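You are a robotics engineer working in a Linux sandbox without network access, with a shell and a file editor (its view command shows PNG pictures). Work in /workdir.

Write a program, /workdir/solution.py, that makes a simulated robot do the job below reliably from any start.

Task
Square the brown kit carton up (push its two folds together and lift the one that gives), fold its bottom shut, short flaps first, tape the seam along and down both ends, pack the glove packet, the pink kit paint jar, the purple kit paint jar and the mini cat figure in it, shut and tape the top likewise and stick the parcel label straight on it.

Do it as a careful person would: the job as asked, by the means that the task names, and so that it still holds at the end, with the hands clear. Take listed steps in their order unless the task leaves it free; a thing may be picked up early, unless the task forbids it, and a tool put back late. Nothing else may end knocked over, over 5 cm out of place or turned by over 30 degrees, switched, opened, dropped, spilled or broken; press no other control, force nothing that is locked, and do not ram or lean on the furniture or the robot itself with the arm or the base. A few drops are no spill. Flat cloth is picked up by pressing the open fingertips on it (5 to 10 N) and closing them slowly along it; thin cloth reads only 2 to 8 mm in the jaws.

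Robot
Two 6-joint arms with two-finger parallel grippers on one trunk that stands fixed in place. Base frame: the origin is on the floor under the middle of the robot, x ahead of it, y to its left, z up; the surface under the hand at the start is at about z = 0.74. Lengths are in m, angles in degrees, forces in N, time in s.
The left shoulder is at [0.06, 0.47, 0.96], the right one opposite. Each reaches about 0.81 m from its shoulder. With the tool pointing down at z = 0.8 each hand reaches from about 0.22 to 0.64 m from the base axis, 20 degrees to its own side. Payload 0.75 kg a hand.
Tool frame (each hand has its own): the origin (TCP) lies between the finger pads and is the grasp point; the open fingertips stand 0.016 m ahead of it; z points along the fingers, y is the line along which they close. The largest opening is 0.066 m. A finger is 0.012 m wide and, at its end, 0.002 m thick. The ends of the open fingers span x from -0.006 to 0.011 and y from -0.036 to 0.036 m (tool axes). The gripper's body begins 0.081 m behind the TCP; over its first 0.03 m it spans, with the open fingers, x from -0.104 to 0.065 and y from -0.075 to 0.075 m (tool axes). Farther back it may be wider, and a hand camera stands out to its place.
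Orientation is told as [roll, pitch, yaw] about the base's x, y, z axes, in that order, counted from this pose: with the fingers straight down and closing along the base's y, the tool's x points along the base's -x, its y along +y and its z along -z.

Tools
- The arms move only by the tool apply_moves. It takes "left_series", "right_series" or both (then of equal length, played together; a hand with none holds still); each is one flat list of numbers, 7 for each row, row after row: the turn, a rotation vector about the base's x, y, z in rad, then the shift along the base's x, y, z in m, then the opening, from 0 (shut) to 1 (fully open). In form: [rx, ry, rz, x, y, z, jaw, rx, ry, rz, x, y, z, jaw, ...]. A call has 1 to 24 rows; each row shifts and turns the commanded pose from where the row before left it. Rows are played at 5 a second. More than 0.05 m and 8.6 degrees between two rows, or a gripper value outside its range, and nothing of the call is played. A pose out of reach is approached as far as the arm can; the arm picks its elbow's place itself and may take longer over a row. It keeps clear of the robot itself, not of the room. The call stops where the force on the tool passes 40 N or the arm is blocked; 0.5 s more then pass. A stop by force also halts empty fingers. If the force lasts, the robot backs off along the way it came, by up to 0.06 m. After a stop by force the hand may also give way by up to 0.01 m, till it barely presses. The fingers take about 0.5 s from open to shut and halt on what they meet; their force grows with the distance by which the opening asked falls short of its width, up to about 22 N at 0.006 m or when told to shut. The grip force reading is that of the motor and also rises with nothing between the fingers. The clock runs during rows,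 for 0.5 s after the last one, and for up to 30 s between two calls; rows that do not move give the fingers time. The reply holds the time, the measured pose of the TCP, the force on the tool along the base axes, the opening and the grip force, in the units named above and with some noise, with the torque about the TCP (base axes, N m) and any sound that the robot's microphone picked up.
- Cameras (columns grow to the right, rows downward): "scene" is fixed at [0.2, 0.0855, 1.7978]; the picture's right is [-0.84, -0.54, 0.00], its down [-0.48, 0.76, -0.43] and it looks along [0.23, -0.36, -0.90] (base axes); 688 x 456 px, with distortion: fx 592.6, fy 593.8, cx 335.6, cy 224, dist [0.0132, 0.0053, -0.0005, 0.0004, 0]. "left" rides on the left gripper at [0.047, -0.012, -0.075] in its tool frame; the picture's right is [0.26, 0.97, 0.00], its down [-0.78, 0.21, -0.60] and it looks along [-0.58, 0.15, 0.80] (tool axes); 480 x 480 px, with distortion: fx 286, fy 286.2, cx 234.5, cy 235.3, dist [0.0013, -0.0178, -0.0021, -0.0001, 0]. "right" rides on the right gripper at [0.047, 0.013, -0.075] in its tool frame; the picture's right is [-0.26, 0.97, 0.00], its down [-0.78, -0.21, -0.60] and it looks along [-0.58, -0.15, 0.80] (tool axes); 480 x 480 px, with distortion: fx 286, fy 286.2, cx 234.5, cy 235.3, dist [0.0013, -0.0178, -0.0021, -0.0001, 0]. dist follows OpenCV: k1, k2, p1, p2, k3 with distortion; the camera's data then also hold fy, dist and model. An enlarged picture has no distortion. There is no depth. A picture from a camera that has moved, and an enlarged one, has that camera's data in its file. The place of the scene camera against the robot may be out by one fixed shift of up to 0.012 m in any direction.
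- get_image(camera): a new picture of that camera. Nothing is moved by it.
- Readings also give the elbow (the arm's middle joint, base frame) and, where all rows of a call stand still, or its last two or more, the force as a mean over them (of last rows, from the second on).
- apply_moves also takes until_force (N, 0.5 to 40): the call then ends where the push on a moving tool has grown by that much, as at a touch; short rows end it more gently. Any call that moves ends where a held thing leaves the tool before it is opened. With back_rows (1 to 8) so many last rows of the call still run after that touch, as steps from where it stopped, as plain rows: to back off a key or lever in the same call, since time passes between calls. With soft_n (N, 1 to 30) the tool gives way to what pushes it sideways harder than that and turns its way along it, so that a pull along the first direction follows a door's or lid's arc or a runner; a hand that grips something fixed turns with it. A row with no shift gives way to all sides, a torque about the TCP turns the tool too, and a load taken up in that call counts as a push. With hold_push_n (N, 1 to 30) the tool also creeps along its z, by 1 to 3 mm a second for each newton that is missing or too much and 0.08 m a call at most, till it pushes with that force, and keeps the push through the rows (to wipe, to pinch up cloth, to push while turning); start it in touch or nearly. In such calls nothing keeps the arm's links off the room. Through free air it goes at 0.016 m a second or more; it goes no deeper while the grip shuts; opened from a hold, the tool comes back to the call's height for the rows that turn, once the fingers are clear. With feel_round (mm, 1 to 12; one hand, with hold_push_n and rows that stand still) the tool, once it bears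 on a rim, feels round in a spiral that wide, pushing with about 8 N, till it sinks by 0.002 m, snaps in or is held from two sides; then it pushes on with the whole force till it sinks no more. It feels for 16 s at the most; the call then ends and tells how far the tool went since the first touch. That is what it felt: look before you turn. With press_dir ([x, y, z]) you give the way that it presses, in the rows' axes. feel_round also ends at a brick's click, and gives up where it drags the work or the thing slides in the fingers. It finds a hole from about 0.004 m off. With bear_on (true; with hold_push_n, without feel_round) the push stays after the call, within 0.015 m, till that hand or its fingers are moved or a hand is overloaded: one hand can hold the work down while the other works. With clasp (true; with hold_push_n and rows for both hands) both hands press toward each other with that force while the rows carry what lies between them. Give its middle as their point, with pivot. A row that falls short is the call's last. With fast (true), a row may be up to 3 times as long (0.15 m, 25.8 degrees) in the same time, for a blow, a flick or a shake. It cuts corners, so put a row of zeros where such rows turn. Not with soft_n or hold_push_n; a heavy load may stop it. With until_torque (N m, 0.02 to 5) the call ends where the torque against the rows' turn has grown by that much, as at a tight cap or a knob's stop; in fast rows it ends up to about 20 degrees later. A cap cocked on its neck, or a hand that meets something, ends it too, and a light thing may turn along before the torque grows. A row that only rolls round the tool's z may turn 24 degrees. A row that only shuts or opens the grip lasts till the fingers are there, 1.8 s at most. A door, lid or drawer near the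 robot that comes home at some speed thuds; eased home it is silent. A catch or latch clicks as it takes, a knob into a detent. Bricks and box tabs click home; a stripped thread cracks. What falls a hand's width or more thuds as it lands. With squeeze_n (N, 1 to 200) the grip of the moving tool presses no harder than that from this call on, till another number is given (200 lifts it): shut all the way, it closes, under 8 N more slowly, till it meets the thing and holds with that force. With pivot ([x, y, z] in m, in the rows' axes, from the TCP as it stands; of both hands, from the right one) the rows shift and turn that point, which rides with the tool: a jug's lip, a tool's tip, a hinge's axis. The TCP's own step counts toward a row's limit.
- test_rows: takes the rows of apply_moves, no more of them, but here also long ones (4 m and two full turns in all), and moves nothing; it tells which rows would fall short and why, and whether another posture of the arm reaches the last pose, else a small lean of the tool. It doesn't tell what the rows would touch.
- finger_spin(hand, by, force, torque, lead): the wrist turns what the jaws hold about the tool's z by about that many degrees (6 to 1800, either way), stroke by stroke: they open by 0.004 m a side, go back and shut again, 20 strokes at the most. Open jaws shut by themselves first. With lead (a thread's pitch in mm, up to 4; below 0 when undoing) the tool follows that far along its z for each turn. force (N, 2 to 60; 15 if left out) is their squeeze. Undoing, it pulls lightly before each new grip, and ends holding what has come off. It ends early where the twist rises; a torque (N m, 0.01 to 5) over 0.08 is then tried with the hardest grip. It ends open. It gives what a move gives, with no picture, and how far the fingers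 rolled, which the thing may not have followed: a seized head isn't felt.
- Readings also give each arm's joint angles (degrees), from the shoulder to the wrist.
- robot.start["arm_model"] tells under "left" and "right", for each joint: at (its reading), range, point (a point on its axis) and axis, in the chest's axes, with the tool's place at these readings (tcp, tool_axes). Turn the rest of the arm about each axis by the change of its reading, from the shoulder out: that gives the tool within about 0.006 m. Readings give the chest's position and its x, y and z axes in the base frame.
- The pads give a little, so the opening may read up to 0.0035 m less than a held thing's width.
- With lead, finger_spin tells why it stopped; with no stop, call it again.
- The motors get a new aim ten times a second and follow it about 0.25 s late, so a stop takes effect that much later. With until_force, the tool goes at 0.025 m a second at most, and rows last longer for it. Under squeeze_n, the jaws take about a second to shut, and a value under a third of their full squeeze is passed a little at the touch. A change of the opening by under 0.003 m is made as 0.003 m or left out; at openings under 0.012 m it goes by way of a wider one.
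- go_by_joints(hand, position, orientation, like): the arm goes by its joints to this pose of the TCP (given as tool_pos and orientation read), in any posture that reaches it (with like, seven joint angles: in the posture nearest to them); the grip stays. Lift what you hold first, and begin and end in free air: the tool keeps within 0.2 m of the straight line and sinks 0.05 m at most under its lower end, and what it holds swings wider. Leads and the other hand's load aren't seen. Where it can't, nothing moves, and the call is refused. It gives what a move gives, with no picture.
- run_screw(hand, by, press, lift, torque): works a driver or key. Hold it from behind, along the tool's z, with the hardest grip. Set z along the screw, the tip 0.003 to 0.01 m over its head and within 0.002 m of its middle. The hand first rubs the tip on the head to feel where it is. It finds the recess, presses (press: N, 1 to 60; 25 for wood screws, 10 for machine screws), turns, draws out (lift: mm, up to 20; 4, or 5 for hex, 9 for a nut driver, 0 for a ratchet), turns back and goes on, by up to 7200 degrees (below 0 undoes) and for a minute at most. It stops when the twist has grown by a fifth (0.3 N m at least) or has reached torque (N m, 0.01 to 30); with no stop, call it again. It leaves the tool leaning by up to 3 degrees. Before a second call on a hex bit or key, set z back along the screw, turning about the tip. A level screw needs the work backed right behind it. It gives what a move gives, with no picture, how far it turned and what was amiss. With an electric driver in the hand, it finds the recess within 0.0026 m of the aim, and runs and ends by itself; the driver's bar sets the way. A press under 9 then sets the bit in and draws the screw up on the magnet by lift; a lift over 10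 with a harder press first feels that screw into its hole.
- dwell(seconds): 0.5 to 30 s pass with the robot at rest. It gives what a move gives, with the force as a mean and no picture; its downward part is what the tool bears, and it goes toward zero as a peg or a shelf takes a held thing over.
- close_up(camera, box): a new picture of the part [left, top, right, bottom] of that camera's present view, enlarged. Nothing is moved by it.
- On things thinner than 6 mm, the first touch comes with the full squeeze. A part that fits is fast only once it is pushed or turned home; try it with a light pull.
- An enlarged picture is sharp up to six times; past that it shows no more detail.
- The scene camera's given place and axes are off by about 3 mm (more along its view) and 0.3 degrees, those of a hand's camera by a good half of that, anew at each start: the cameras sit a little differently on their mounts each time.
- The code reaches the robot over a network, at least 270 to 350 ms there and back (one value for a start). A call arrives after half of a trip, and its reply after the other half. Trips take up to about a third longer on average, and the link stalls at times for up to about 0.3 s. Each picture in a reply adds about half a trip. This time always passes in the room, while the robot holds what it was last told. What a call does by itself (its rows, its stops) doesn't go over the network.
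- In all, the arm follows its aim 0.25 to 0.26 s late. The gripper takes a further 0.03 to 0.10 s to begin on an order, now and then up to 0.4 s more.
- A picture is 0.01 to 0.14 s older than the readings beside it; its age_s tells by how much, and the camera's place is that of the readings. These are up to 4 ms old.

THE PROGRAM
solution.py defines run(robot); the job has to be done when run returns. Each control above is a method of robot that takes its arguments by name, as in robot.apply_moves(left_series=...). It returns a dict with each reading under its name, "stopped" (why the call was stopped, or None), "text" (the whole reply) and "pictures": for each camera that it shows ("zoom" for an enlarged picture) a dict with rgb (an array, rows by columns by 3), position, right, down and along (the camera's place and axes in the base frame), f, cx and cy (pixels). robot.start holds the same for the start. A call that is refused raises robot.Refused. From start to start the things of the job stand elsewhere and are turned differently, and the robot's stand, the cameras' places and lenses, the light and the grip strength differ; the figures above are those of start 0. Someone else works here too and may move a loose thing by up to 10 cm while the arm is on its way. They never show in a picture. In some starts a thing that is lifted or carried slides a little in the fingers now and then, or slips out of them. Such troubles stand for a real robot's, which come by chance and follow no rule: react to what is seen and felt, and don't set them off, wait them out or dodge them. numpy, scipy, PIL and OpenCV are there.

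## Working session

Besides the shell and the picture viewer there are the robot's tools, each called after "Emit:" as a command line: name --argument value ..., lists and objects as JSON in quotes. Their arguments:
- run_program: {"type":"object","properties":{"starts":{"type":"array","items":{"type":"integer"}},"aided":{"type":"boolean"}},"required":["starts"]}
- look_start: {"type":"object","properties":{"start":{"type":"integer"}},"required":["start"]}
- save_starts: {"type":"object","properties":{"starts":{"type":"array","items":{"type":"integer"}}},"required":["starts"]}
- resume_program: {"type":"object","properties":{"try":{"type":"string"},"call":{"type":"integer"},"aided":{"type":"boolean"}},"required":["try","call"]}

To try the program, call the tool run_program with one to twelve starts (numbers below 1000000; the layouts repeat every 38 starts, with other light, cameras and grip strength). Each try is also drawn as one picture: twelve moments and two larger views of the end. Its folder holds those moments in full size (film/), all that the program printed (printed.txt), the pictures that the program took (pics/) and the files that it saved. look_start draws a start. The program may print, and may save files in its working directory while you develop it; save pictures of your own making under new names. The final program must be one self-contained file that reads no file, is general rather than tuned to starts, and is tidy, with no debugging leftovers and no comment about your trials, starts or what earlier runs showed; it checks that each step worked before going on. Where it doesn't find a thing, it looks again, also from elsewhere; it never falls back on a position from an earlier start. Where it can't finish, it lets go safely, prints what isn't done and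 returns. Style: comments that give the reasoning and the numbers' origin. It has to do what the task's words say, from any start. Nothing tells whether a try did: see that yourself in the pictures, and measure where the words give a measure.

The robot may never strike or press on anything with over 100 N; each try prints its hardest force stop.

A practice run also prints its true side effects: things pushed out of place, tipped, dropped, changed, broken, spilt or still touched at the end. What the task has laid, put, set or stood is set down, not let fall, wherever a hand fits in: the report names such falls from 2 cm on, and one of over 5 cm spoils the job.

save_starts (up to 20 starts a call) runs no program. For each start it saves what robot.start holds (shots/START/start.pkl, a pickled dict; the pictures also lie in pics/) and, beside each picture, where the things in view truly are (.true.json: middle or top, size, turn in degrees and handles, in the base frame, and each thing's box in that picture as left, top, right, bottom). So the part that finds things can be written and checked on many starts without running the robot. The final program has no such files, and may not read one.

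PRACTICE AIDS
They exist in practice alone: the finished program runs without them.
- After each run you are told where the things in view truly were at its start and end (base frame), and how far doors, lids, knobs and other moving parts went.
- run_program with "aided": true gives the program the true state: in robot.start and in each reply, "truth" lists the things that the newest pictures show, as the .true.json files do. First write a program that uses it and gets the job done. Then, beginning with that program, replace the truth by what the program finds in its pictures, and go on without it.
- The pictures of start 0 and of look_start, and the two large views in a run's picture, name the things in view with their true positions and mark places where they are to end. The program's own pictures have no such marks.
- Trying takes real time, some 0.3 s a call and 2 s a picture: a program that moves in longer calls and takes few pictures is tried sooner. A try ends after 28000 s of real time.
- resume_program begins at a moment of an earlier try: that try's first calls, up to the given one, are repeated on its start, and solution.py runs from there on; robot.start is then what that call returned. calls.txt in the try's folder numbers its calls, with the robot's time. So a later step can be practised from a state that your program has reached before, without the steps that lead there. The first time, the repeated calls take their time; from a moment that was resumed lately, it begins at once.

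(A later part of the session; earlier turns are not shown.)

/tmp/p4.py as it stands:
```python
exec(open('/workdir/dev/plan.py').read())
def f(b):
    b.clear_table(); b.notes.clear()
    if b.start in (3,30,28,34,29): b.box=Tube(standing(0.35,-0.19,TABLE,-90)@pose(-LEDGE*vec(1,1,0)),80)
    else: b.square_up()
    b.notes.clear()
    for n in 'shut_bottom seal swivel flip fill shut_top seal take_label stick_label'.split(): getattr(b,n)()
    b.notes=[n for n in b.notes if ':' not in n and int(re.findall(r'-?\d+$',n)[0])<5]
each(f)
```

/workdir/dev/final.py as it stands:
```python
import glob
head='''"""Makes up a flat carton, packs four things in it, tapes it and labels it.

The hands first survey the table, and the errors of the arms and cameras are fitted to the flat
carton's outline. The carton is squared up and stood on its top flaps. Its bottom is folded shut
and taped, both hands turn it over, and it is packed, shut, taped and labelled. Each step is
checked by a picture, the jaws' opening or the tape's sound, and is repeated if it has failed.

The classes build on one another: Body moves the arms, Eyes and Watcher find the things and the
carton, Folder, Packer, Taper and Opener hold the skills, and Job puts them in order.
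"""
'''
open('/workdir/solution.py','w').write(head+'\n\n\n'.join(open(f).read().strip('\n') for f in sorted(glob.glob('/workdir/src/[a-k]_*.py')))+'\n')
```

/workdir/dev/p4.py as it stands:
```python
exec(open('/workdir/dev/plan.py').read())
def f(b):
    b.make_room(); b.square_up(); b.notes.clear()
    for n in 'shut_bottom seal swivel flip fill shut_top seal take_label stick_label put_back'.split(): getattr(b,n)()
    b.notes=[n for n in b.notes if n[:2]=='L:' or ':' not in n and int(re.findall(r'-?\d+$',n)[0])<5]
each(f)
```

```bash
cd /workdir && cat src/e_eyes.py
```

```text
# ---------------------------------------------------------------- finding things

PACKET, PINK, PURPLE, CAT = 'glove packet', 'pink jar', 'purple jar', 'cat figure'
FEEDER, EMPTY, GUN, LEAFLET = 'label feeder', 'empty feeder', 'tape gun', 'leaflet'
SIZES = {PACKET: (0.09, 0.048, 0.026), PINK: (0.048, 0.048, 0.05), PURPLE: (0.048, 0.048, 0.05), CAT: (0.048, 0.031, 0.077),
         FEEDER: (0.12, 0.145, 0.077), EMPTY: (0.12, 0.145, 0.077), GUN: (0.31, 0.13, 0.06), LEAFLET: (0.1, 0.43, 0.29)}
# Where these boxes lie in their things' frames, if not at the origin. The leaflet leans back.
MIDDLES = {FEEDER: pose((0, 0.014, -0.0375)), EMPTY: pose((0, 0.014, -0.0375)), GUN: pose((-0.035, -0.009, 0)),
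           LEAFLET: pose((0.087, 0, 0.125), rot(Y, 15))}
JAR = [(1, ring(0, 0.0158, 0.025)), (-0.8, ring(0.0162, 0.022, 0.025))]
# For each thing: the height of its frame, the turns to try, and its pattern, measured in close-ups.
# The feeder's frame is that of the label, which juts out toward -y. The gun's is its roll's,
# and the leaflet's is in the middle of its foot.
LOOKS = {
    PINK: (0.025, [0], [('pink', *patch) for patch in JAR]),
    PURPLE: (0.025, [0], [('purple', *patch) for patch in JAR]),
    PACKET: (0.013, range(0, 360, 10), [('blue', 0.8, border(-0.045, 0.045, 0, 0.024, 0.013, -0.004, 0.002)),
                                        ('blue', -0.6, border(-0.045, 0.045, -0.024, 0, 0.013, -0.004, 0.002)),
                                        ('light', 0.5, border(-0.045, 0.045, -0.024, 0, 0.013, -0.004, 0.002)),
                                        ('light', -0.5, border(-0.045, 0.045, -0.024, 0, 0.013, 0.004, 0.002))]),
    FEEDER: (0.075, range(0, 360, 6), [('light', 1, border(-0.038, 0.038, -0.057, 0.057, 0, -0.005, 0.0025)),
                                       ('light', -0.7, border(-0.038, 0.038, -0.057, 0.057, 0, 0.005, 0.0025)),
                                       ('light', -0.3, rectangle(-0.055, 0.055, 0.06, 0.08, 0, 0.005))]),
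    EMPTY: (0.075, np.arange(-42, 43, 6), [('dark', weight, border(-0.06, 0.06, -0.0325, 0.0855, z, width))
                                           for weight, z, width in ((0.7, 0, -0.006), (0.3, -0.075, -0.006), (-0.5, 0, 0.006))]),
    GUN: (0.029, range(0, 360, 5), [('red', 0.4, ring(0.026, 0.037, 0.025, 0.003)), ('orange', 0.3, ring(0.039, 0.05, 0.025, 0.003)),
                                    ('red', 0.4, rectangle(-0.185, -0.07, -0.034, -0.015, 0)),
                                    ('red', -0.2, rectangle(-0.185, -0.07, -0.054, -0.036, 0)),
                                    ('red', -0.2, rectangle(-0.185, -0.07, -0.013, 0.005, 0))]),
    LEAFLET: (0, range(-20, 21, 2), [('white', 1, rectangle(0.002, 0.014, -0.21, 0.21, 0.003, 0.006)),
                                     ('white', -1, rectangle(-0.014, -0.002, -0.21, 0.21, 0, 0.006))])}
# A gun that has fallen may stand on its roller, on its roll, or lie upside down: how it is then turned, and
# the height of its frame. Points inside its handle, its roll and its loose tape show from any side.
RING = np.array([[cos(a), sin(a), 0] for a in range(0, 360, 12)])
GUN_RESTS = [(rot(Y, -6.4) @ rot(X, 90), 0.059), (rot(Y, -19) @ rot(X, -90), 0.05), (rot(X, 180), 0.027)]
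GUN_CORE = [('red', weight, np.vstack([(x, -0.0235, 0) + radius * RING[::3, ::-1] for x in np.linspace(-0.18, -0.07, 20)]))
            for weight, radius in ((0.5, 0.009), (-0.4, 0.025))] + [
    ('orange', 0.3, 0.046 * RING),
    ('orange', 0.3, np.vstack([np.linspace((0.07, -0.003, z), (0.11, -0.055, z), 20) for z in (-0.015, 0, 0.015)]))]
# The cat is as grey as the table and shows only by its shape, here in mm: head, body, muzzle,
# ears, arms and legs.
CAT_PARTS = np.array([[(0, 1.5, 17), (18, 14.7, 14.5)], [(0, 0.5, -9), (13.5, 12.5, 14)], [(0, -11.5, 14), (6, 5, 4)]]
                     + [[(sign * x, 0.5, z), half] for sign in (-1, 1) for x, z, half in (
                         (11.5, 34, (5, 3, 7)), (16.5, -10.5, (6, 5, 10)), (8, -27.5, (5, 8, 10.5)))]) / 1000
CAT_RESTS = [np.eye(3), rot(X, -90)]  # on its feet or on its back; on its face it looks much the same
# The scores from which a match is believed, about midway between true and false ones.
SURE = {PINK: 0.5, PURPLE: 0.5, PACKET: 0.33, FEEDER: 0.4, EMPTY: 0.33, GUN: 0.33, CAT: 0.35, LEAFLET: 0.2}
# Each hand looks from these places (x, y, height) at these spots on the table, with its wrist
# rolled by so much. They differ in all the joints, so that each joint's error shows, and
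# between them they see each spot from about three sides.
SURVEY = {'left': [((0.20, 0.20, 1.14), (0.36, 0.35), 60), ((0.44, 0.45, 1.13), (0.44, 0.25), -60),
                   ((0.32, 0.45, 1.14), (0.36, 0.25), -60), ((0.27, 0.27, 1.10), (0.42, 0.28), 0),
                   ((0.36, 0.27, 1.09), (0.54, 0.14), 60), ((0.45, 0.17, 1.04), (0.47, -0.12), 60),
                   ((0.42, 0.07, 1.08), (0.52, -0.12), 120), ((0.30, 0.03, 1.02), (0.42, -0.22), -120),
                   ((0.26, 0.12, 1.08), (0.42, -0.04), 0)],
          'right': [((0.30, -0.52, 1.09), (0.47, -0.60), 0), ((0.44, -0.46, 1.06), (0.46, -0.62), 120),
                    ((0.47, -0.42, 1.05), (0.45, -0.20), 60), ((0.42, -0.14, 1.07), (0.52, 0.0), -120),
                    ((0.29, -0.12, 1.05), (0.45, -0.25), 120), ((0.27, -0.33, 1.10), (0.44, -0.22), 0)]}


def box_points(size):
    x, y, z = np.asarray(size) / 2
    return solid((-z, -x, x, -y, y), (z, -x, x, -y, y), 0.012)


def standing(x, y, z, yaw):
    return pose((x, y, z), rot(Z, yaw))


def toppled(frame):
    return bool(frame[2, 2] < 0.5)


class Eyes(Body):
    def __init__(self, robot):
        super().__init__(robot)
        self.box = None
        self.places = {}  # the frames of the loose things on the table
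        self.confirmed = self.front = self.left_edge = None
        self.overhead = View(robot.start['pictures']['scene'])
        self.overhead_fix = np.eye(4)
        self.mounts = {side: inv(arm.read_pose) @ camera_pose(robot.start['pictures'][side])
                       for side, arm in self.arms.items()}
        self.mount_fix = dict.fromkeys(HANDS, np.eye(4))
        self.homes = {side: self.choose_home(side) for side in HANDS}

    def choose_home(self, side):
        """Where the scene camera looks over an arm, that arm waits turned outward. If the camera is so
        low that the elbow still hides the carton, the right arm also stretches out."""
        work = np.array(list(product(np.arange(0.26, 0.6, 0.05), np.arange(-0.28, 0.06, 0.05), (TABLE, 0.98))))
        sight = np.linspace(work, self.overhead.T[:3, 3], 50)

        def hidden(T):
            gaps = np.minimum(cKDTree(at(T, hand_points(side, OPENING))).query(sight)[0],
                              cKDTree(link_points(side, ik(side, T))).query(sight)[0] - LINK_RADIUS)
            return np.clip(0.025 - gaps.min(0), 0, 0.04).mean()

        turns = (0, 25, 50, 75, 100) if side == 'left' else (0, -25, -50, -75)
        home = min((turned(HOME[side], Z, turn, SHOULDER[side]) for turn in turns), key=hidden)
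        stretched = turned(shifted(HOME[side], 0.26 * X), Z, -85, SHOULDER[side]) if side == 'right' else home
        return stretched if hidden(stretched) < hidden(home) - 0.004 else home

    def things(self, without=()):
        return [(frame @ MIDDLES.get(name, np.eye(4)), SIZES[name]) for name, frame in self.places.items() if name not in without]

    def around(self, without=()):
        """The things on the table and the carton as boxes, less the named things and flaps."""
        return self.things(without) + (self.box.parts(without) if self.box else [])

    def aim_camera(self, side, eye, target, roll):
        """The tool's pose for a look at the target, which is kept above the fingers in the picture."""
        along = unit(np.subtract(target, eye))
        outward = unit((np.asarray(eye) - SHOULDER[side]) * vec(1, 1, 0))
        right = unit(np.cross(rot(along, roll) @ (outward + Z), along))
        axes = rot(right, -16) @ np.column_stack([right, np.cross(along, right), along])
        return pose(eye, axes) @ inv(self.mounts[side])

    def view(self, picture, side=None):
        """A picture with its camera's corrected pose, and with the robot masked out."""
        view = View(picture)
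        if side:
            q = ik(side, view.given @ inv(self.mounts[side]))
            view.side, view.q = side, self.arms[side].q if q is None else q
        self.place_camera(view)
        for arm in self.arms.values():
            if arm.side == side:
                for finger in finger_points(arm.width):
                    view.hide(at(arm.true_pose(view.q), finger), 8)
            else:
                view.hide_balls(at(arm.tcp, hand_points(arm.side, arm.width)[::3]), 0.016)
                view.hide_balls(np.vstack([link_points(arm.side, arm.q + arm.zero), SHOULDER[arm.side] - 0.06 * Z]), 0.055)
        view.balance()
        return view

    def place_camera(self, view):
        side = view.side
        view.T = (self.arms[side].true_pose(view.q) @ self.mounts[side] @ self.mount_fix[side] if side
                  else self.overhead_fix @ view.given)

    def look(self, camera):
        return self.view(self.call('get_image', camera=camera)['pictures'][camera], camera if camera in HANDS else None)

    def look_down(self, middle, radius):
        """An enlarged part of the scene camera's picture."""
        half = self.overhead.K[0, 0] * radius / norm(middle - self.overhead.T[:3, 3]) * vec(1.3, 1)
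        last = np.subtract(self.overhead.free.shape[::-1], 1)
        corners = np.clip(np.clip(self.overhead.pixels(middle), 0, last) + [-half, half], 0, last)
        return self.view(self.call('close_up', camera='scene', box=corners.astype(int).ravel().tolist())['pictures']['zoom'])

    def go_home(self, *sides):
        for side in sides:
            if norm(self.arms[side].goal - self.homes[side]) > 0.001:
                self.travel(side, self.homes[side], self.around())
            if self.arms[side].lost:
                self.jump(side, self.arms[side].aim)

    def look_round(self, side, stations):
        """Views from those of these stations that the hand has room for."""
        views = []
        self.go_home(OTHER[side])
        for eye, target, roll in stations:
            T = self.aim_camera(side, eye, (*target, TABLE), roll)
            if self.rate(side, [[T]], self.around(), OPENING)[0] > 0.012:
                self.travel(side, T, self.around(), OPENING)
                views.append(self.look(side))
        return views

    def look_everywhere(self):
        views = [self.look('scene'), self.look_down(vec(0.45, -0.23, TABLE), 0.25), self.look_down(vec(0.45, 0.17, 0.77), 0.22)]
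        views += [view for side in HANDS for view in self.look_round(side, SURVEY[side])]
        self.go_home(*HANDS)
        return views

    def find_edges(self, views):
        """The table's front and left edges: where the plan of it gets darker along its whole length."""
        light, points = plan(views, 'light', TABLE), grid(TABLE)
        xs, ys = points[:, 0, 0], points[0, :, 1]
        rise = np.median((np.roll(light, -1, 0) - np.roll(light, 1, 0))[:, (ys > -0.7) & (ys < 0.3)], 1)
        fall = np.median((np.roll(light, 1, 1) - np.roll(light, -1, 1))[(xs > 0.35) & (xs < 0.7)], 0)
        self.front = xs[np.argmax(rise * (xs > 0.16) * (xs < 0.33))]
        fall[-1] = 0.05  # where no edge shows, the table goes on beyond the plan
        self.left_edge = ys[np.argmax(fall * (ys > 0.3))]

    def match(self, name, views, near=vec(0.45, 0, 0), radius=1.0, decoys=(), fallen=(False,)):
        """The score and the frame of a thing's best match within that distance from a point;
        fallen tells whether it is sought as it should stand, toppled, or both."""
        points = grid(TABLE + 0.03)
        away = lambda point: np.linalg.norm((points - point)[..., :2], axis=-1)
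        x, y = points[..., 0], points[..., 1]
        allowed = (away(near) < radius) & (x > self.front + 0.02) & (y < self.left_edge - 0.015)
        allowed &= x > 0.58 if name == LEAFLET else x < 0.7
        for decoy in decoys:
            allowed &= away(decoy) > 0.03
        if name == CAT:
            return self.match_cat(views, near, radius, allowed, [CAT_RESTS[rest] for rest in fallen])
        height, yaws, pattern = LOOKS[name]
        if name == EMPTY:  # it looks alike from all four sides
            yaws = yaws + heading(self.places[name][:3, 0])
        matches, looks = [], [(np.eye(3), height, pattern)] + [(*rest, GUN_CORE) for rest in GUN_RESTS if name == GUN and any(fallen)]
        for R, height, pattern in looks:
            pattern = [(colour, weight, points @ R.T) for colour, weight, points in pattern]
            score = lambda T: likeness(views, pattern, T)[0]
            frame = refine(score, search(views, pattern, TABLE + height, yaws, allowed), 3 * (len(yaws) > 1))
            matches.append((score(frame), frame @ pose(R=R)))
        return max(matches, key=lambda match: match[0])

    def match_cat(self, views, near, radius, allowed, rests):
        """Drawing the cat is slow, so it is only tried where something grey stands up from the table."""
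        def vacant(points):
            return np.min([(np.abs(at(inv(T), points)) - np.divide(size, 2))[..., :2].max(-1) for T, size in self.around([CAT])], 0) > 0.008

        points, matches = grid(TABLE + 0.03), [(0, pose(near))]
        allowed = allowed & vacant(points)
        for R in rests:
            parts = np.stack([CAT_PARTS[:, 0] @ R.T, np.abs(CAT_PARTS[:, 1] @ R.T)], 1)
            half = np.abs(R[2]) @ SIZES[CAT] / 2
            relief = (np.prod([plan(views, 'relief', TABLE + k * half) for k in (0.8, 1.17, 1.55)], 0) ** (1 / 3) + 1e-6) * allowed
            peaks = np.argwhere((relief == ndimage.maximum_filter(relief, 9)) & allowed)
            spots = [(points[i, j], relief[i, j] / relief.max()) for i, j in peaks] if radius > 0.03 else [(near, 1)]
            for spot, share in sorted(spots, key=lambda spot: -spot[1])[:4]:
                score, frame = match_figure(views, parts, vec(*spot[:2], TABLE + half), range(0, 360, 15), 0.032 if toppled(R) else 0.02)
                matches.append((score * (1 + share) * (1 + vacant(frame[:3, 3])) / 4, frame @ pose(R=R)))
        return max(matches, key=lambda match: match[0])

    def survey(self):
        """Finds everything, and with it the errors of the arms and cameras."""
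        for side in HANDS + HANDS:  # one hand may be in the other's way at first
            if norm(self.arms[side].goal[:3, 3] - self.homes[side][:3, 3]) > 0.001:
                self.jump(side, ik(side, self.homes[side]))
        self.go_home(*HANDS)
        for _ in range(3):
            views = self.look_everywhere()
            # Only the scene camera is well placed as yet, so its wide picture counts four times.
            flat = search(views[:1] * 3 + views, FLAT, TABLE, range(-150, -29, 5), grid(0)[..., 0] < 0.66)
            if self.calibrate(views[1:], flat):
                break
        else:
            raise Trouble('the flat carton is not to be seen')
        self.place_camera(views[0])
        self.find_edges(views)
        for name in (LEAFLET, FEEDER, GUN, PINK, PURPLE, PACKET, CAT):
            score, self.places[name] = self.match(name, views)
            if score < SURE[name]:
                self.find_again(name)

    def look_closer(self, name, near):
        """Matches a thing in views from round that point. The other hand helps where the nearer one lacks room."""
        views = [self.look_down(near, 0.15)]
        for side in sorted(HANDS, key=lambda side: norm(near - SHOULDER[side])):
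            back = unit((SHOULDER[side] - near) * vec(1, 1, 0))
            far = max(0.07, norm(near - SHOULDER[side]) - 0.58)
            for out, aside in ((far, 45), (far + 0.09, 45), (far + 0.16, 20)):
                if len(views) < 4 and out < 0.33:
                    views += self.look_round(side, [((*(near + out * rot(Z, turn) @ back)[:2], 1.05), near[:2], turn) for turn in (-aside, aside)])
        self.go_home(*HANDS)
        return self.match(name, views, near, 0.14 + 0.06 * (name == GUN), fallen=(False, True))

    def find_again(self, name):
        """Looks for a thing from several sides near its last place, and then all over the table."""
        self.go_home(*HANDS)
        matches, views = [self.look_closer(name, self.places[name][:3, 3])], []
        while matches[-1][0] < SURE[name] and len(matches) < 4:
            views = views or self.look_everywhere()
            guess = self.match(name, views, decoys=[frame[:3, 3] for _, frame in matches], fallen=(False, True))[1]
            matches.append(self.look_closer(name, guess[:3, 3]))
        score, self.places[name] = max(matches, key=lambda match: match[0] * (1.3 if match is matches[0] else 1))
        if score < 0.5 * SURE[name]:
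            raise Trouble(f'the {name} is not to be seen')

    def check_place(self, side, name):
        """Looks at a thing from the hand just over it, or else from the scene camera. Gives the move
        from its supposed place to its true one, or None if the way to it has to be planned anew."""
        old = self.places[name]
        view = self.look(side) if side else self.look_down(old[:3, 3], 0.17)
        # Someone may have moved it by 10 cm. One picture doesn't do to find the cat that far off.
        score, frame = max((self.match(name, [view], old[:3, 3], radius, fallen=[toppled(old)])
                            for radius in (0.02, 0.11)[:2 - (name == CAT)]), key=lambda match: match[0])
        if score >= SURE[name]:
            self.places[name] = slid(old, (*(frame - old)[:2, 3], wrap(heading(frame[:3, 0]) - heading(old[:3, 0]), 180)))
        elif old is not self.confirmed:
            self.find_again(name)
            if norm((self.places[name] - old)[:2, 3]) < 0.01:  # it is there, but shows badly from above
                self.confirmed = self.places[name]
            return None
        return self.places[name] @ inv(old) if norm((self.places[name] - old)[:2, 3]) < 0.025 else None

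    def calibrate(self, views, first):
        """Fits the errors of the arms and cameras, so that all views agree on the flat carton's
        edges. The spreads are those that the robot's description gives, in degrees and mm."""
        arm_spread = [0.7, 0.4, 0.4, 2.5, 1.5, 2.5] + [3] * 3 + [0.15] * 3 + [1.5] * 3 + [0.2] * 3
        spread = vec(30, 30, 10, *[8] * 3, *[0.3] * 3, *arm_spread * 2)
        edges, self.box = flat_edges(), Tube(first)

        def adopt(p):
            self.box.frame = slid(first, p[:3] * (0.001, 0.001, 1))
            self.overhead_fix = nudge(p[3:9], self.overhead.given[:3, 3])
            for (side, arm), (zero, base, mount) in zip(self.arms.items(), p[9:].reshape(2, 3, 6)):
                arm.zero, arm.base, self.mount_fix[side] = zero, nudge(base, SHOULDER[side]), nudge(mount)
            for view in views:
                self.place_camera(view)

        def misses(p):
            adopt(p)
            points = at(self.box.frame, edges[:, 0])
            return [((view.pixels(points[found]) - pixels[found]) * normals[found]).sum(1)
                    for view, (found, pixels, normals) in zip(views, steps)]

        def costs(p):
            # Edges that were mistaken for others weigh little; neighbours share their errors.
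            miss, scale = np.concatenate(misses(p)), reach / 5
            return np.r_[np.sign(miss) * scale * np.sqrt(np.log1p((miss / scale) ** 2)) / 2, p / spread]

        p = np.zeros(len(spread))
        images = [tint(view, 'brown') * np.exp(np.minimum(view.colours[..., 0], 0)) for view in views]
        for reach in (40, 25, 12, 5, 3):
            adopt(p)
            steps = [find_steps(view, image, at(self.box.frame, edges), reach, 0.15) for view, image in zip(views, images)]
            p = least_squares(costs, p, x_scale=spread, max_nfev=6).x
        good = [(view.side, (np.abs(miss) < 1).sum()) for view, miss in zip(views, misses(p))]
        return all(sum(count for other, count in good if other == side) > 100 for side in HANDS)
```

```bash
cd /workdir && cat src/b_motion.py; ls runs/126_start220 | head -30; tail -40 runs/126_start220/log.txt
```

```text
# ---------------------------------------------------------------- moving
# A soft joint rests short of its command by its friction and sags under the arm's weight.
# Both are added to the command beforehand. The figures, in degrees, are fits of commanded
# against read joint angles; the sag's are per metre of lever of the elbow, wrist and TCP.

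FRICTION = vec(0.2, 1.03, 0.48, 0.32, 0.26, 0.27)
SAG = np.array([[0, 0, 0], [1.66, 0.88, 1.53], [0, 1.55, -0.48], [0, 0, 3.25], [0, 0, 0.9], [0, 0, 0]])
OPENING = 0.066
HOME = {'left': tool((0.28, 0.27, 1.03), -Z, rot(Z, -30) @ Y), 'right': tool((0.28, -0.42, 1.03), -Z, Y)}


class Arm:
    def __init__(self, side, reading):
        self.side = side
        self.zero = np.zeros(6)  # true minus read joint angles
        self.base = np.eye(4)  # takes the shoulder from its nominal place to its true one
        self.bias = np.zeros(6)  # tracking error that friction and sag don't explain
        self.way = np.zeros(6)  # the way each joint last moved, -1 to 1
        self.jaw = 1.0
        self.load = np.zeros((0, 3))  # points on what the hand holds, in the tool's frame
        self.lost = False  # whether the robot's own aim is known only roughly
        self.read(reading)
        self.restart()

    def read(self, reading):
        get = lambda name: np.array(reading[self.side + '_' + name], float)
        R = Rotation.from_euler('xyz', get('orientation'), degrees=True).as_matrix() @ DOWN
        self.read_pose = pose(get('tool_pos'), R)
        self.q = np.delete(get('joint angles'), 2)
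        self.force = get('wrist_force')
        self.width = float(get('grip_width'))

    def restart(self):
        """Takes the robot's own aim to lie where the tool is."""
        self.sent, self.aim = self.read_pose, self.q

    def true_pose(self, q):
        return self.base @ fk(self.side, q + self.zero)

    @property
    def tcp(self):
        return self.true_pose(self.q)

    @property
    def goal(self):
        return self.true_pose(self.aim)

    @property
    def lag(self):
        """How far the tool is held off its goal."""
        return self.tcp[:3, 3] - self.goal[:3, 3]

    @property
    def stiffness(self):
        """In N/m, for a push from below; the shoulder gives most, at about 150 N m/rad."""
        return 150 / norm((self.goal[:3, 3] - SHOULDER[self.side])[:2]) ** 2

    def joints_for(self, T, give=1e-6):
        q = ik(self.side, inv(self.base) @ T, give)
        return None if q is None else q - self.zero

    def sag(self, q):
        T, elbow, wrist, axes = links(self.side, q)
        pivots = np.array([SHOULDER[self.side]] * 2 + [elbow] + [wrist] * 3)
        levers = [-np.cross(axes, p - pivots)[:, 2] for p in (elbow, wrist, T[:3, 3])]
        return (SAG * np.transpose(levers)).sum(1)

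    def command(self, q):
        """The pose to ask for so that the joints go on from their last aim to q."""
        self.way = np.clip(self.way + (q - self.aim) / 0.15, -1, 1)
        self.aim = q
        return fk(self.side, q + FRICTION * self.way - self.sag(q) - self.bias)


class Body:
    regaining = False

    def __init__(self, robot):
        self.robot = robot
        self.heard = []
        self.arms = {side: Arm(side, robot.start) for side in HANDS}
        self.left, self.right = self.arms['left'], self.arms['right']

    def call(self, name, **arguments):
        reply = getattr(self.robot, name)(**arguments)
        self.heard += re.findall('rip|snap|thud', ' '.join(re.findall('heard:.*', reply['text'])))
        if 'left_tool_pos' in reply:
            for arm in self.arms.values():
                arm.read(reply)
        return reply

    def play(self, tracks, jaws=None, rest=0, **options):
        """Plays lists of joint angles, one row each, and tells whether they ran to their end."""
        for side, jaw in (jaws or {}).items():
            self.arms[side].jaw = float(np.clip(jaw / OPENING, 0, 1))
        arms = [self.arms[side] for side in HANDS if side in tracks or side in (jaws or {})]
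        count = max([len(track) for track in tracks.values()] + [1])
        rows = []
        for i in range(count):
            poses = [arm.command(tracks[arm.side][i]) if arm.side in tracks else arm.sent for arm in arms]
            steps = [np.r_[turn_between(arm.sent, T), T[:3, 3] - arm.sent[:3, 3]] for arm, T in zip(arms, poses)]
            parts = int(max(max(norm(s[:3]) / 0.148, norm(s[3:]) / 0.049) for s in steps)) + 1
            rows += [[s / parts for s in steps]] * parts
            for arm, T in zip(arms, poses):
                arm.sent = T
        rows += [[np.zeros(6)] * len(arms)] * rest
        for first in range(0, len(rows), 24):
            series = {arm.side + '_series': [float(a) for row in rows[first:first + 24] for a in (*row[k], arm.jaw)]
                      for k, arm in enumerate(arms)}
            reply = self.call('apply_moves', **series, **options)
            if reply['stopped'] or 'out of reach' in reply['text']:
                self.regain(arms, reply['stopped'] or '')
                return False
        return True

    def regain(self, moved, why):
        """A call that ends early puts the aims of both arms where the tools are, and a free tool
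        then sags below that. The arm that was at rest gets its old aim back."""
        aims = {arm.side: [arm.aim] for arm in self.arms.values() if arm not in moved}
        for arm in self.arms.values():
            arm.restart()
            arm.lost = True
            if arm.side + ' hand' not in why or 'held thing' in why:
                arm.sent = arm.command(arm.q)
        if aims and not self.regaining:
            self.regaining = True
            self.play(aims)
            self.regaining = False

    def move(self, paths, speed=0.15, turn=35, **options):
        """Moves the tools in step along straight lines through the poses of their paths."""
        paths = {side: [path] if isinstance(path, np.ndarray) else path for side, path in paths.items()}
        last = {side: self.arms[side].goal for side in paths}
        tracks = {side: [self.arms[side].aim] for side in paths}
        for poses in zip(*paths.values()):
            ends = dict(zip(paths, poses))
            seconds = max(max(norm(T[:3, 3] - last[side][:3, 3]) / speed,
                              np.degrees(norm(turn_between(last[side], T))) / turn) for side, T in ends.items())
            count = max(1, int(np.ceil(5 * seconds - 0.01)))
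            for side, T in ends.items():
                for i in range(count):
                    q = self.arms[side].joints_for(between(last[side], T, (i + 1) / count), 0.01)
                    if q is None or np.abs(q - tracks[side][-1]).max() > 60:
                        raise Trouble(f'the {side} hand cannot reach {np.round(T[:3, 3], 2)}')
                    tracks[side].append(q)
            last = ends
        return self.play({side: track[1:] for side, track in tracks.items()}, **options)

    def can_follow(self, side, poses):
        """Whether the hand gets through these nearby poses without its wrist having to swing round."""
        track = [self.arms[side].aim] + [self.arms[side].joints_for(T, 0.003) for T in poses]
        return all(q is not None for q in track) and np.abs(np.diff(track, axis=0)).max() < 55

    def swing(self, side, stations, **options):
        """Moves by straight lines in joint space."""
        track = [self.arms[side].aim]
        self.arms[side].bias = np.zeros(6)  # it holds for one posture only
        for q in stations:
            way = [fk(side, p) for p in np.linspace(track[-1], q, 9)]
            length = max(norm(B[:3, 3] - A[:3, 3]) / 0.042 for A, B in zip(way, way[1:]))
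            turn = max(norm(turn_between(A, B)) / 0.135 for A, B in zip(way, way[1:]))
            count = int(max(8 * length, 8 * turn, np.abs(q - track[-1]).max() / 10)) + 1
            track += list(np.linspace(track[-1], q, count + 1)[1:])
        return self.play({side: track[1:]}, **options)

    def room(self, side, boxes, width=None, beside=None):
        arm = self.arms[side]
        return Room(arm, self.arms[OTHER[side]], boxes, arm.width if width is None else width, beside)

    def travel(self, side, T, boxes, width=None):
        """Takes a hand through free air to T, round these boxes, and sets its opening on the way."""
        arm = self.arms[side]
        goal = arm.joints_for(T, 0.005)
        if goal is None:
            raise Trouble(f'the {side} hand cannot reach {np.round(T[:3, 3], 2)}')
        if width is not None and width < arm.width - 0.01:
            self.grip(side, width)
            if not width and arm.width > 0.0015 and self.grip(side, 0, rest=4) and arm.width > 0.0015:
                raise Trouble(f'the {side} hand has shut on something')
        stations = self.room(side, boxes, width).route(arm.aim, goal)
        return self.swing(side, stations, jaws=None if width is None else {side: width})

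    def rate(self, side, paths, boxes, width=0.0, beside=None, enough=0.03):
        """The room and reach left by the best of these paths, each a list of poses, and its index.
        The arm must also be able to aim 35 mm below the last pose, as it does to press."""
        arm, room = self.arms[side], self.room(side, boxes, width, beside)
        ranked = []
        for index, path in enumerate(paths):
            track = [arm.joints_for(T) for T in path + [shifted(path[-1], -0.035 * Z)]]
            if all(q is not None for q in track) and np.abs(np.diff(track, axis=0)).max() < 90:
                del track[-1]
                reach = min(slack(side, q + arm.zero) for q in track)
                # Among paths with equal room, those that are easily reached come first.
                bonus = 0.1 * min(reach, 0.06) - 2e-5 * np.abs(track[0] - arm.aim).sum()
                ranked.append((min(reach, enough), bonus, index, track))
        best, choice = -1, (-1, None)
        for score, bonus, index, track in sorted(ranked, key=lambda r: -r[0] - r[1]):
            for q in track[::-1]:
                if score + bonus > best:
                    score = min(score, room.clearance(q))
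            if score + bonus > best:
                best, choice = score + bonus, (score, index)
        return choice

    def best(self, side, make, options, boxes, width=0.0, beside=None, steps=()):
        """The option for which make gives the path with the most room. Where that is under 15 mm,
        the option's numbers are then varied by these steps for as long as it helps."""
        room, way = -1, None
        for _ in range(8):
            options = list(options)
            more, index = self.rate(side, [make(*option) for option in options], boxes, width, beside)
            if more < room + 0.0003:
                break
            room, way = more, options[index]
            options = [np.add(way, change) for change in product(*[{-step, 0, step} for step in steps]) if steps and room < 0.015]
        if room < 0:
            raise Trouble(f'the {side} hand has no room')
        return way

    def prefer(self, side, make, groups, *setting):
        """The best option from the first of these groups that leaves 8 mm, or else the most room."""
        groups = [list(group) for group in groups]
        group = max(groups, key=lambda group: self.rate(side, [make(*option) for option in group], *setting, enough=0.008)[0])
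        return self.best(side, make, group, *setting)

    def jump(self, side, q):
        """Goes by the robot's own planner, if that agrees; it also makes the aim known exactly."""
        arm = self.arms[side]
        before = arm.aim
        T = arm.command(q)
        angles = Rotation.from_matrix(T[:3, :3] @ DOWN).as_euler('xyz', degrees=True)
        try:
            self.call('go_by_joints', hand=side, position=T[:3, 3].tolist(), orientation=angles.tolist(),
                      like=np.insert(q, 2, 0).tolist())
        except self.robot.Refused:
            arm.aim = before
            return False
        arm.sent, arm.lost = T, False
        return True

    def settle(self, *sides, within=0.002, tries=3):
        """Takes out what is left of the tracking error. The tools have to be free of contact."""
        for _ in range(tries):
            arms = [self.arms[side] for side in sides]
            arms = [arm for arm in arms if norm(arm.lag) > within or norm(turn_between(arm.tcp, arm.goal)) > 0.02]
            if not arms:
                return
            for arm in arms:
                error = arm.q - arm.aim
                off = np.abs(error) > 0.12
                arm.bias = np.clip(arm.bias + off * error * np.where(error * arm.way < 0, 1, 0.7), -4, 4)
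                arm.way = np.where(off, -np.sign(error), arm.way)
            self.play({arm.side: [arm.aim] for arm in arms})

    def trace(self, paths, most=None, speed=0.05, give_up=np.inf):
        """Follows paths under a light load: each step adds what the tool fell short by in the
        one before, up to about 10 N, so that the force stays small where something is in the way."""
        extra = {side: np.zeros(3) for side in paths}
        for poses in zip(*paths.values()):
            free = self.move({side: shifted(T, extra[side]) for side, T in zip(paths, poses)}, speed=speed)
            if not free or max(norm(self.arms[side].lag) for side in paths) > give_up:
                return False
            for side, T in zip(paths, poses):
                extra[side] = extra[side] + 0.8 * (T[:3, 3] - self.arms[side].tcp[:3, 3])
                extra[side] *= min(1, (most or np.clip(10 / self.arms[side].stiffness, 0.012, 0.025)) / max(norm(extra[side]), 1e-9))
        return True

    def grip(self, side, width, **options):
        return self.play({}, jaws={side: width}, **options)

    def shift(self, side, by, **options):
        return self.move({side: shifted(self.arms[side].goal, by)}, **options)

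    def back_off(self, *sides, by=0.04, astride=False):
        """Goes up and back, which needs less reach than straight up, or else as the joints allow.
        Fingers that are astride something stay in its plane."""
        def end(arm):
            T = arm.goal
            up, back = Z - astride * T[2, 1] * T[:3, 1], -T[:3, 2]
            ends = [shifted(T, length * unit(way)) for length in (by, 0.7 * by, 0.4 * by) for way in (up + back, back, up)]
            return next((end for end in ends if arm.joints_for(end, 0.005) is not None), T)

        self.move({side: end(self.arms[side]) for side in sides}, speed=0.1)

    def lower(self, sides, force=3.5, most=0.045):
        """Goes down in small steps until each hand bears with about that force. Gives the least
        height that was reached; after a stop the robot may have backed off from there."""
        arms = [self.arms[side] for side in sides]
        wanted = {arm: arm.lag[2] + max(force / arm.stiffness, 0.002) for arm in arms}
        floor, least = {arm: arm.goal[2, 3] - most for arm in arms}, arms[0].tcp[2, 3]
        while arms:
            steps = {arm: np.clip(wanted[arm] - arm.lag[2] + 0.0005, 0.002, 0.012) for arm in arms}
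            free = self.move({arm.side: shifted(arm.goal, -steps[arm] * Z) for arm in arms}, speed=0.04)
            least = min(least, arms[0].tcp[2, 3])
            arms = [arm for arm in arms if free and arm.lag[2] < wanted[arm] and arm.goal[2, 3] > floor[arm]]
        return least


calls.txt
ck_survey.pkl
cks.txt
film
film.png
log.txt
moves.txt
pics
printed.txt
shot_0003.pkl
shot_0004.pkl
shot_0005.pkl
shot_0007.pkl
shot_0009.pkl
shot_0011.pkl
shot_0013.pkl
shot_0015.pkl
shot_0017.pkl
shot_0019.pkl
shot_0022.pkl
shot_0024.pkl
shot_0027.pkl
shot_0029.pkl
shot_0031.pkl
shot_0034.pkl
shot_0037.pkl
shot_0039.pkl
shot_0041.pkl
shot_0049.pkl
shot_0055.pkl
  File "solution.py", line 1428, in insist
    self.find_box(**swings)
    ~~~~~~~~~~~~~^^^^^^^^^^
  File "solution.py", line 2765, in find_box
    try: TOPCLASS.find_box(s,**k)
         ~~~~~~~~~~~~~~~~~^^^^^^^
  File "solution.py", line 1402, in find_box
    raise Trouble('the carton is not to be seen as it should stand')
<run_path>.Trouble: the carton is not to be seen as it should stand

136 !!  ['the right upper arm leant on something, up to 17 N'] travel
137 !!  ['the right upper arm leant on something, up to 18 N'] travel
141 DROP -1 0.02 [457, -607, 914]
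155 AGAIN tape gun [483, -603, 786] 37 [0.1, 1.0, 0.0] true None
155 tip
170 AGAIN tape gun [414, -458, 767] -10 [0.0, 0.0, -1.0] true None
170 RETRY Trying again, as the right hand has no room. <lambda>>take_gun>turn_gun_over>best>best
175 move_gun none
trouble the carton is not to be seen as it should stand lf.return_gun()), lambda: self.gun_home is None, 'the tape gun cannot be moved')
    ~~~~~~~~~~~^^^^^^^^^^^^^^^^^^^^^^^^^^^^^^^^^^^^^^^^^^^^^^^^^^^^^^^^^^^^^^^^^^^^^^^^^^^^^^^^^^^^^^^^^^^^^^^^^^^^^^^^^^^^^
  File "solution.py", line 1428, in insist
    self.find_box(**swings)
    ~~~~~~~~~~~~~^^^^^^^^^^
  File "solution.py", line 2765, in find_box
    try: TOPCLASS.find_box(s,**k)
         ~~~~~~~~~~~~~~~~~^^^^^^^
  File "solution.py", line 1402, in find_box
    raise Trouble('the carton is not to be seen as it should stand')
<run_path>.Trouble: the carton is not to be seen as it should stand

trouble the right hand has no room ^^^^^^^^^^^^^^^^^^^^^^^^^^^^^^^^^
  File "solution.py", line 1892, in turn_gun_over
    top, above, grip = lifting(*self.best('right', lifting, product((0, 15, -15, 30, -30), (0, 10, -10)), self.around([GUN]), 0.05))
                                ~~~~~~~~~^^^^^^^^^^^^^^^^^^^^^^^^^^^^^^^^^^^^^^^^^^^^^^^^^^^^^^^^^^^^^^^^^^^^^^^^^^^^^^^^^^^^^^^^^^
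  File "solution.py", line 2735, in best
    o=TOPCLASS.best(s,side,make,*a,**k); s.rate(side,[make(*o)],*a[1:4])
  File "solution.py", line 496, in best
    raise Trouble(f'the {side} hand has no room')
<run_path>.Trouble: the right hand has no room
```

```bash
cd /workdir && head -40 runs/126_start220/log.txt | cut -c1-220; grep -n "^13[0-9] \|^14[01] " runs/126_start220/moves.txt | cut -c1-330; cat exp/h3.py
```

```text
flat [472, -190, 740] h-104.1 a2.0 gauge [0, 0, 0] 0.0 edges 0.228 0.368 labe[1, 3, 0] tape? pink[2, 3] purp[1, 2] glov[1, 0, 0] cat [1, 3, 1]
49   mv True [376, -784, 1072] [2, 1, -7] 21.8 ([344, -784, 926], -147.0, 95)
55   mv True [312, -572, 769] [2, -2, 2] 22.6 ([455, -534, 776], 22.0, 172)
69 AGAIN tape gun [458, -542, 767] 15 [0.0, 0.0, -1.0] true None
69 best move_gun>insist>take_gun>turn_gun_over right [-15.0, 10.0] 2
76   mv True [333, -559, 1070] [2, 3, -7] 21.8 ([336, -576, 923], -177.0, 88)
81   mv True [306, -572, 770] [1, -3, 1] 22.2 ([443, -575, 773], -7.0, 6)
94 AGAIN tape gun [445, -572, 769] -6 [0.0, 0.0, 1.0] true None
98 check tape ok [-2, 5, 1]
123 move_gun none
trouble the carton is not to be seen as it should stand Traceback (most recent call last):
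  File "solution.py", line 2849, in run
    b.move_gun(home); log(b.n,'BACK')
    ~~~~~~~~~~^^^^^^
  File "solution.py", line 1987, in move_gun
    self.insist(lambda: (self.take_gun(), self.return_gun()), lambda: self.gun_home is None, 'the tape gun cannot be moved')
    ~~~~~~~~~~~^^^^^^^^^^^^^^^^^^^^^^^^^^^^^^^^^^^^^^^^^^^^^^^^^^^^^^^^^^^^^^^^^^^^^^^^^^^^^^^^^^^^^^^^^^^^^^^^^^^^^^^^^^^^^
  File "solution.py", line 1428, in insist
    self.find_box(**swings)
    ~~~~~~~~~~~~~^^^^^^^^^^
  File "solution.py", line 2765, in find_box
    try: TOPCLASS.find_box(s,**k)
         ~~~~~~~~~~~~~~~~~^^^^^^^
  File "solution.py", line 1402, in find_box
    raise Trouble('the carton is not to be seen as it should stand')
<run_path>.Trouble: the carton is not to be seen as it should stand

136 !!  ['the right upper arm leant on something, up to 17 N'] travel
137 !!  ['the right upper arm leant on something, up to 18 N'] travel
141 DROP -1 0.02 [457, -607, 914]
155 AGAIN tape gun [483, -603, 786] 37 [0.1, 1.0, 0.0] true None
155 tip
170 AGAIN tape gun [414, -458, 767] -10 [0.0, 0.0, -1.0] true None
170 RETRY Trying again, as the right hand has no room. <lambda>>take_gun>turn_gun_over>best>best
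175 move_gun none
trouble the carton is not to be seen as it should stand lf.return_gun()), lambda: self.gun_home is None, 'the tape gun cannot be moved')
    ~~~~~~~~~~~^^^^^^^^^^^^^^^^^^^^^^^^^^^^^^^^^^^^^^^^^^^^^^^^^^^^^^^^^^^^^^^^^^^^^^^^^^^^^^^^^^^^^^^^^^^^^^^^^^^^^^^^^^^^^
  File "solution.py", line 1428, in insist
    self.find_box(**swings)
    ~~~~~~~~~~~~~^^^^^^^^^^
18:130 take_gun>lift_gun>descend L[-3, 3, 4]w65.9 R[1, -2, -1]w50.0 [456, -212, 741] h-137.4 a2.0
19:135 take_gun>lift_gun>shift L[-3, 3, 4]w65.9 R[-4, 2, -9]w21.8 [456, -212, 741] h-137.4 a2.0
20:140 shift L[-3, 3, 4]w65.9 R[1, -4, -1]w59.9 [456, -212, 741] h-137.4 a2.0
class B2(Bot):
    def tr_(s,key):
        t=s.now.get(key); return t and (mm(at(s.gauge,V(*t['centre']))),t['yaw'],t['tilt'])
    def find_again(s,name):
        TOPCLASS.find_again(s,name); K=s.places[name]
        log(s.n,'AGAIN',name,mm((K@MIDDLES.get(name,np.eye(4)))[:3,3]),round(heading(K[:3,0])),r3(K[2,:3],1),'true',s.tr_({GUN:'red tape gun',CAT:'mini cat figure'}.get(name,'')))
    def tip_gun(s): log(s.n,'tip'); TOPCLASS.tip_gun(s)
    def move(s,*a,**k):
        r=Bot.move(s,*a,**k)
        if 'turn_gun_over' in s.where() and 'find_again' not in s.where() and s.right.width<0.03: s.call('get_image',camera='scene'); log(s.n,'  mv',r,mm(s.right.tcp[:3,3]),mm(s.right.lag),f'{s.right.width*1e3:.1f}',s.tr_('red tape gun'))
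        return r
def run(robot):
    b=B2(robot,STATES); b.steps('survey'); rng=np.random.default_rng(int(abs(robot.start['left_tool_pos'][0])*1e5))
    home=b.places[GUN]
    try:
        b.gun_home=home
        b.turn_gun_over(standing(0.47,-0.53,TABLE+0.027,rng.uniform(10,25))@pose(R=rot(X,180)))
        b.move_gun(home); log(b.n,'BACK')
    except Trouble as e: log('trouble',e,traceback.format_exc())
    for sign in rng.permutation([1,-1]):
      try:
        b.take_gun(); K=standing(0.52,-0.58,TABLE+0.1,15)@pose(R=rot(Y,22)@rot(X,90*sign))
        for up in (0,0.01,0.02,0.03,0.05):
            T=shifted(K@b.hold,up*Z); qq=b.right.joints_for(T)
            if qq is not None and b.room('right',b.around()).clearance(qq)>0.008: break
        b.travel('right',T,b.around()); b.grip('right',0.06,rest=3); b.shift('right',-0.06*T[:3,2]); b.grip('right',0,rest=3); log(b.n,'DROP',sign,up,mm(T[:3,3]))
        with suppress(Trouble): b.check_gun()
        b.withdraw(); b.move_gun(b.gun_home); log(b.n,'BACK')
      except Trouble as e: log('trouble',e,traceback.format_exc()[-600:])
```

```bash
cd /workdir && sed -n 95,279p src/a_geom.py
```

```text
    z = unit(z)
    y = unit(y - z * (z @ y))
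    return pose(p, np.column_stack([np.cross(y, z), y, z]))


def fingers(tip, z, y):
    """The same for the point between the fingertips, which is 16 mm ahead of the TCP."""
    T = tool(tip, z, y)
    return shifted(T, -T[:3, :3] @ vec(0.003, 0, 0.016))


def turn_between(A, B):
    """The rotation vector, in rad about the base's axes, that takes pose A to pose B."""
    return Rotation.from_matrix(B[:3, :3] @ A[:3, :3].T).as_rotvec()


def between(A, B, share):
    R = spin(share * np.degrees(turn_between(A, B))) @ A[:3, :3]
    return pose(A[:3, 3] + share * (B[:3, 3] - A[:3, 3]), R)


# ---------------------------------------------------------------- the arms
# Link lengths and joint ranges are those of robot.start["arm_model"]. Its third joint is
# fixed, which leaves six; the left arm is the mirror image of the right one.

SHOULDER = {'left': vec(0.06, 0.47, 0.96), 'right': vec(0.06, -0.47, 0.96)}
MIRROR = {'left': vec(-1, 1, 1, -1, 1, -1), 'right': np.ones(6)}
UPPER_ARM, FOREARM, HAND = np.hypot(0.3, 0.06), 0.3, 0.2
CRANK = np.degrees(np.arctan2(0.06, 0.3))
LOWEST = vec(-175, -104, 2, -175, -105, -175)
HIGHEST = vec(175, 70, 178, 175, 126, 175)


def links(side, q):
    """The tool's pose, the elbow, the wrist and the six joint axes at the joint angles q."""
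    q = q * MIRROR[side]
    waist = rot(Z, q[0])
    elbow = SHOULDER[side] + waist @ rot(Y, q[1] + CRANK)[:, 2] * UPPER_ARM
    fore = waist @ rot(Y, q[1] + q[2])
    wrist = elbow + fore[:, 2] * FOREARM
    rolled = fore @ rot(Z, q[3])
    R = rolled @ rot(Y, q[4]) @ rot(Z, q[5])
    axes = np.array([Z, waist[:, 1], waist[:, 1], fore[:, 2], rolled[:, 1], R[:, 2]])
    return pose(wrist + R[:, 2] * HAND, R), elbow, wrist, axes * MIRROR[side][:, None]


def fk(side, q):
    return links(side, q)[0]


def ik(side, T, give=1e-6):
    """The joint angles for the tool pose T, or None if the arm would miss it by more than give.
    The wrist is always bent the same way, since rows can't take it through its straight pose."""
    w = T[:3, 3] - HAND * T[:3, 2] - SHOULDER[side]
    out = np.hypot(w[0], w[1])
    c = np.clip((w @ w - UPPER_ARM ** 2 - FOREARM ** 2) / (2 * UPPER_ARM * FOREARM), -1, 0.97)
    lean = heading([w[2], out]) - heading([UPPER_ARM + FOREARM * c, FOREARM * np.sqrt(1 - c * c)])
    lean = min(lean, HIGHEST[1] + CRANK - 1e-6)
    fore = vec(w[2] - UPPER_ARM * cos(lean), out - UPPER_ARM * sin(lean))
    pitch = heading(fore) % 360
    M = (rot(Z, heading(w)) @ rot(Y, pitch)).T @ T[:3, :3]
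    wrist = heading(M[:, 2]), np.degrees(np.arccos(np.clip(M[2, 2], -1, 1))), heading([-M[2, 0], M[2, 1]])
    q = vec(heading(w), lean - CRANK, pitch - lean + CRANK, *wrist) * MIRROR[side]
    return q if abs(norm(fore) - FOREARM) < give and (q >= LOWEST).all() and (q <= HIGHEST).all() else None


# ---------------------------------------------------------------- room to move
# The hand is taken as points on a few solids, measured in the scene camera's pictures and
# checked against the gripper's given size. Everything else is taken as boxes.


def solid(near, far, step=0.009):
    """Points on the skin between two rectangles (z, x from, x to, y from, y to) across the tool."""
    points = []
    count = int(abs(near[0] - far[0]) / step) + 2
    for k, (z, x0, x1, y0, y1) in enumerate(np.linspace(near, far, count)):
        xs, ys = (np.linspace(a, b, int(abs(b - a) / step) + 2) for a, b in ((x0, x1), (y0, y1)))
        points += [(x, y, z) for x in xs for y in ys if k in (0, count - 1) or x in (x0, x1) or y in (y0, y1)]
    return np.array(points)


FINGER = np.vstack([solid((0.016, -0.0015, 0.008, 0, 0.002), (-0.04, -0.023, 0.022, 0, 0.022)),
                    solid((-0.048, -0.023, 0.022, 0, 0.023), (-0.081, -0.022, 0.014, 0, 0.028), 0.014)])
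PALM = np.vstack([solid((-0.081, -0.028, 0.01, -0.075, 0.075), (-0.106, -0.028, 0.01, -0.075, 0.075), 0.012),
                  solid((-0.083, -0.035, 0.02, -0.03, 0.03), (-0.2, -0.025, 0.025, -0.03, 0.03), 0.018),
                  solid((-0.097, -0.104, -0.075, -0.022, 0.022), (-0.135, -0.095, -0.03, -0.022, 0.022), 0.014)])
LENS = solid((-0.072, 0.043, 0.06, 0.005, 0.024), (-0.092, 0.04, 0.065, 0.005, 0.024), 0.01)
LINK_RADIUS = 0.045


def hand_points(side, width):
    """The gripper in the tool's frame, with the fingers that far apart."""
    finger = FINGER + Y * width / 2
    return np.vstack([finger, finger * vec(1, -1, 1), PALM, LENS * vec(1, 1 if side == 'right' else -1, 1)])


def link_points(side, q):
    """Points along the middle of the upper arm and the forearm."""
    _, elbow, wrist, _ = links(side, q)
    return np.vstack([np.linspace(SHOULDER[side], elbow, 7), np.linspace(elbow, wrist, 10)])


def gap(points, boxes):
    """The least distance from the points to boxes given as (pose, size); below 0 inside one."""
    least = 0.1
    middle = points.mean(0)
    spread = np.sqrt(((points - middle) ** 2).sum(1).max())
    for T, size in boxes:
        half = np.asarray(size) / 2
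        if (np.abs((middle - T[:3, 3]) @ T[:3, :3]) - half).max() - spread < least:
            d = np.abs((points - T[:3, 3]) @ T[:3, :3]) - half
            d = d[d.max(1) < max(least, 0)]
            if len(d):
                least = min(least, (np.linalg.norm(np.maximum(d, 0), axis=1) + np.minimum(d.max(1), 0)).min())
    return least


def slack(side, q):
    """How far an arm is from stretching, from its joints' ends and from a straight wrist, where
    it would have to whirl. One degree counts as 2 mm."""
    stretch = norm(links(side, q)[2] - SHOULDER[side])
    return min(0.595 - stretch, 0.002 * min(np.minimum(q - LOWEST, HIGHEST - q).min(), q[4] - 8))


# The table, at its largest, and the arms' platform.
FURNITURE = [(pose((0.65, 0, TABLE - 0.1)), (1.0, 3.0, 0.2)), (pose((-0.04, 0, 0.635)), (0.446, 1.3, 0.4))]


class Room:
    """What one arm has to keep clear of: the furniture, some boxes and the other arm."""

    def __init__(self, arm, other, boxes, width, beside=None):
        self.arm, self.boxes = arm, FURNITURE + list(boxes)
        self.points = np.vstack([hand_points(arm.side, width), arm.load])
        track = [other.aim] if beside is None else [other.joints_for(T) for T in beside]
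        points = np.vstack([hand_points(other.side, other.width), other.load])
        self.hand = cKDTree(np.vstack([at(other.true_pose(q), points) for q in track]))
        self.limb = cKDTree(np.vstack([link_points(other.side, q + other.zero) for q in track]))

    def clearance(self, q):
        points = at(self.arm.true_pose(q), self.points)
        limb = link_points(self.arm.side, q + self.arm.zero)
        near = lambda tree, some: tree.query(some, distance_upper_bound=0.15)[0].min()
        # Both arms may be out of place, so they keep 8 mm more from each other than from things.
        arms = min(near(self.hand, points[::4]), near(self.limb, limb) - 2 * LINK_RADIUS,
                   min(near(self.limb, points[::4]), near(self.hand, limb)) - LINK_RADIUS) - 0.008
        return min(arms, gap(points, self.boxes), gap(limb[4:], self.boxes) - LINK_RADIUS)

    def route(self, start, goal):
        """Joint angles to pass on the way, found by growing a random tree from either end."""
        ends = [(q, self.clearance(q)) for q in (start, goal)]

        def free(a, b):
            count = int(np.abs(b - a).max() / 2.5) + 2
            for k in sorted(range(1, count + 1), key=lambda k: -(k & -k)):
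                q = a + (b - a) * k / count
                # 25 mm in the open, less where the way begins or ends close to something.
                need = min([0.025] + [had - 0.003 + 0.001 * np.abs(q - end).max() for end, had in ends])
                if self.clearance(q) < need:
                    return False
            return True

        if free(start, goal):
            return [goal]
        random = np.random.default_rng(0)
        trees = [[start]], [[goal]]
        for n in range(400):
            scatter = min(6 + n / 4, 35)
            via = start + (goal - start) * random.uniform(-0.1, 1.1)
            via = via + scatter * (random.normal(size=6) * vec(0.6, 0.6, 0.6, 1, 1, 1) - vec(0, 0.6, 0, 0, 0, 0))
            via = np.clip(via, np.maximum(LOWEST, vec(-175, -80, 20, -175, 12, -175)), HIGHEST - 5)
            if self.clearance(via) < 0.025:
                continue
            joined = []
            for tree in trees:
                nearest = sorted(tree[1:], key=lambda way: np.abs(way[-1] - via).sum())[:2]
                joined.append(next((way for way in tree[:1] + nearest if free(way[-1], via)), None))
            if all(way is not None for way in joined):
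                return joined[0][1:] + [via] + joined[1][::-1]
            for tree, way in zip(trees, joined):
                if way is not None:
                    tree.append(way + [via])
        raise Trouble(f'the {self.arm.side} hand finds no free way')
```

```bash
cd /workdir && python3 dev/final.py && wc -l solution.py && python3 -m pyflakes solution.py 2>&1 | head; (OMP_NUM_THREADS=1 python3 dev/p4.py 4 5 6 7 8 9 > /tmp/p4a.txt 2>&1 &) ; OMP_NUM_THREADS=1 python3 dev/p4.py 10 11 12 13 14 15 30 2>&1 | cut -c1-200 | tail -30; sleep 5; cut -c1-200 /tmp/p4a.txt | tail -30
```

```text
2663 solution.py
python3.13: No module named pyflakes
10 L:(1, -20)  [717 calls 3400 rows 35s]
11 L:(1, -20)  [686 calls 3304 rows 62s]
12 L:(1, -20)  [688 calls 3255 rows 38s]
13 L:(1, -20)  [690 calls 3329 rows 34s]
14 L:(1, -20)  [713 calls 3717 rows 44s]
15 L:(-1, -20)  [708 calls 3389 rows 40s]
30 L:(-1, 20)  [725 calls 3425 rows 41s]
4 L:(1, -20)  [703 calls 3388 rows 40s]
5 L:(1, -20)  [690 calls 3323 rows 40s]
6 L:(-1, -20)  [652 calls 3093 rows 55s]
7 L:(1, -20)  [735 calls 3535 rows 47s]
8 L:(-1, -20)  [726 calls 3432 rows 43s]
9 L:(-1, -20)  [699 calls 3308 rows 42s]
```

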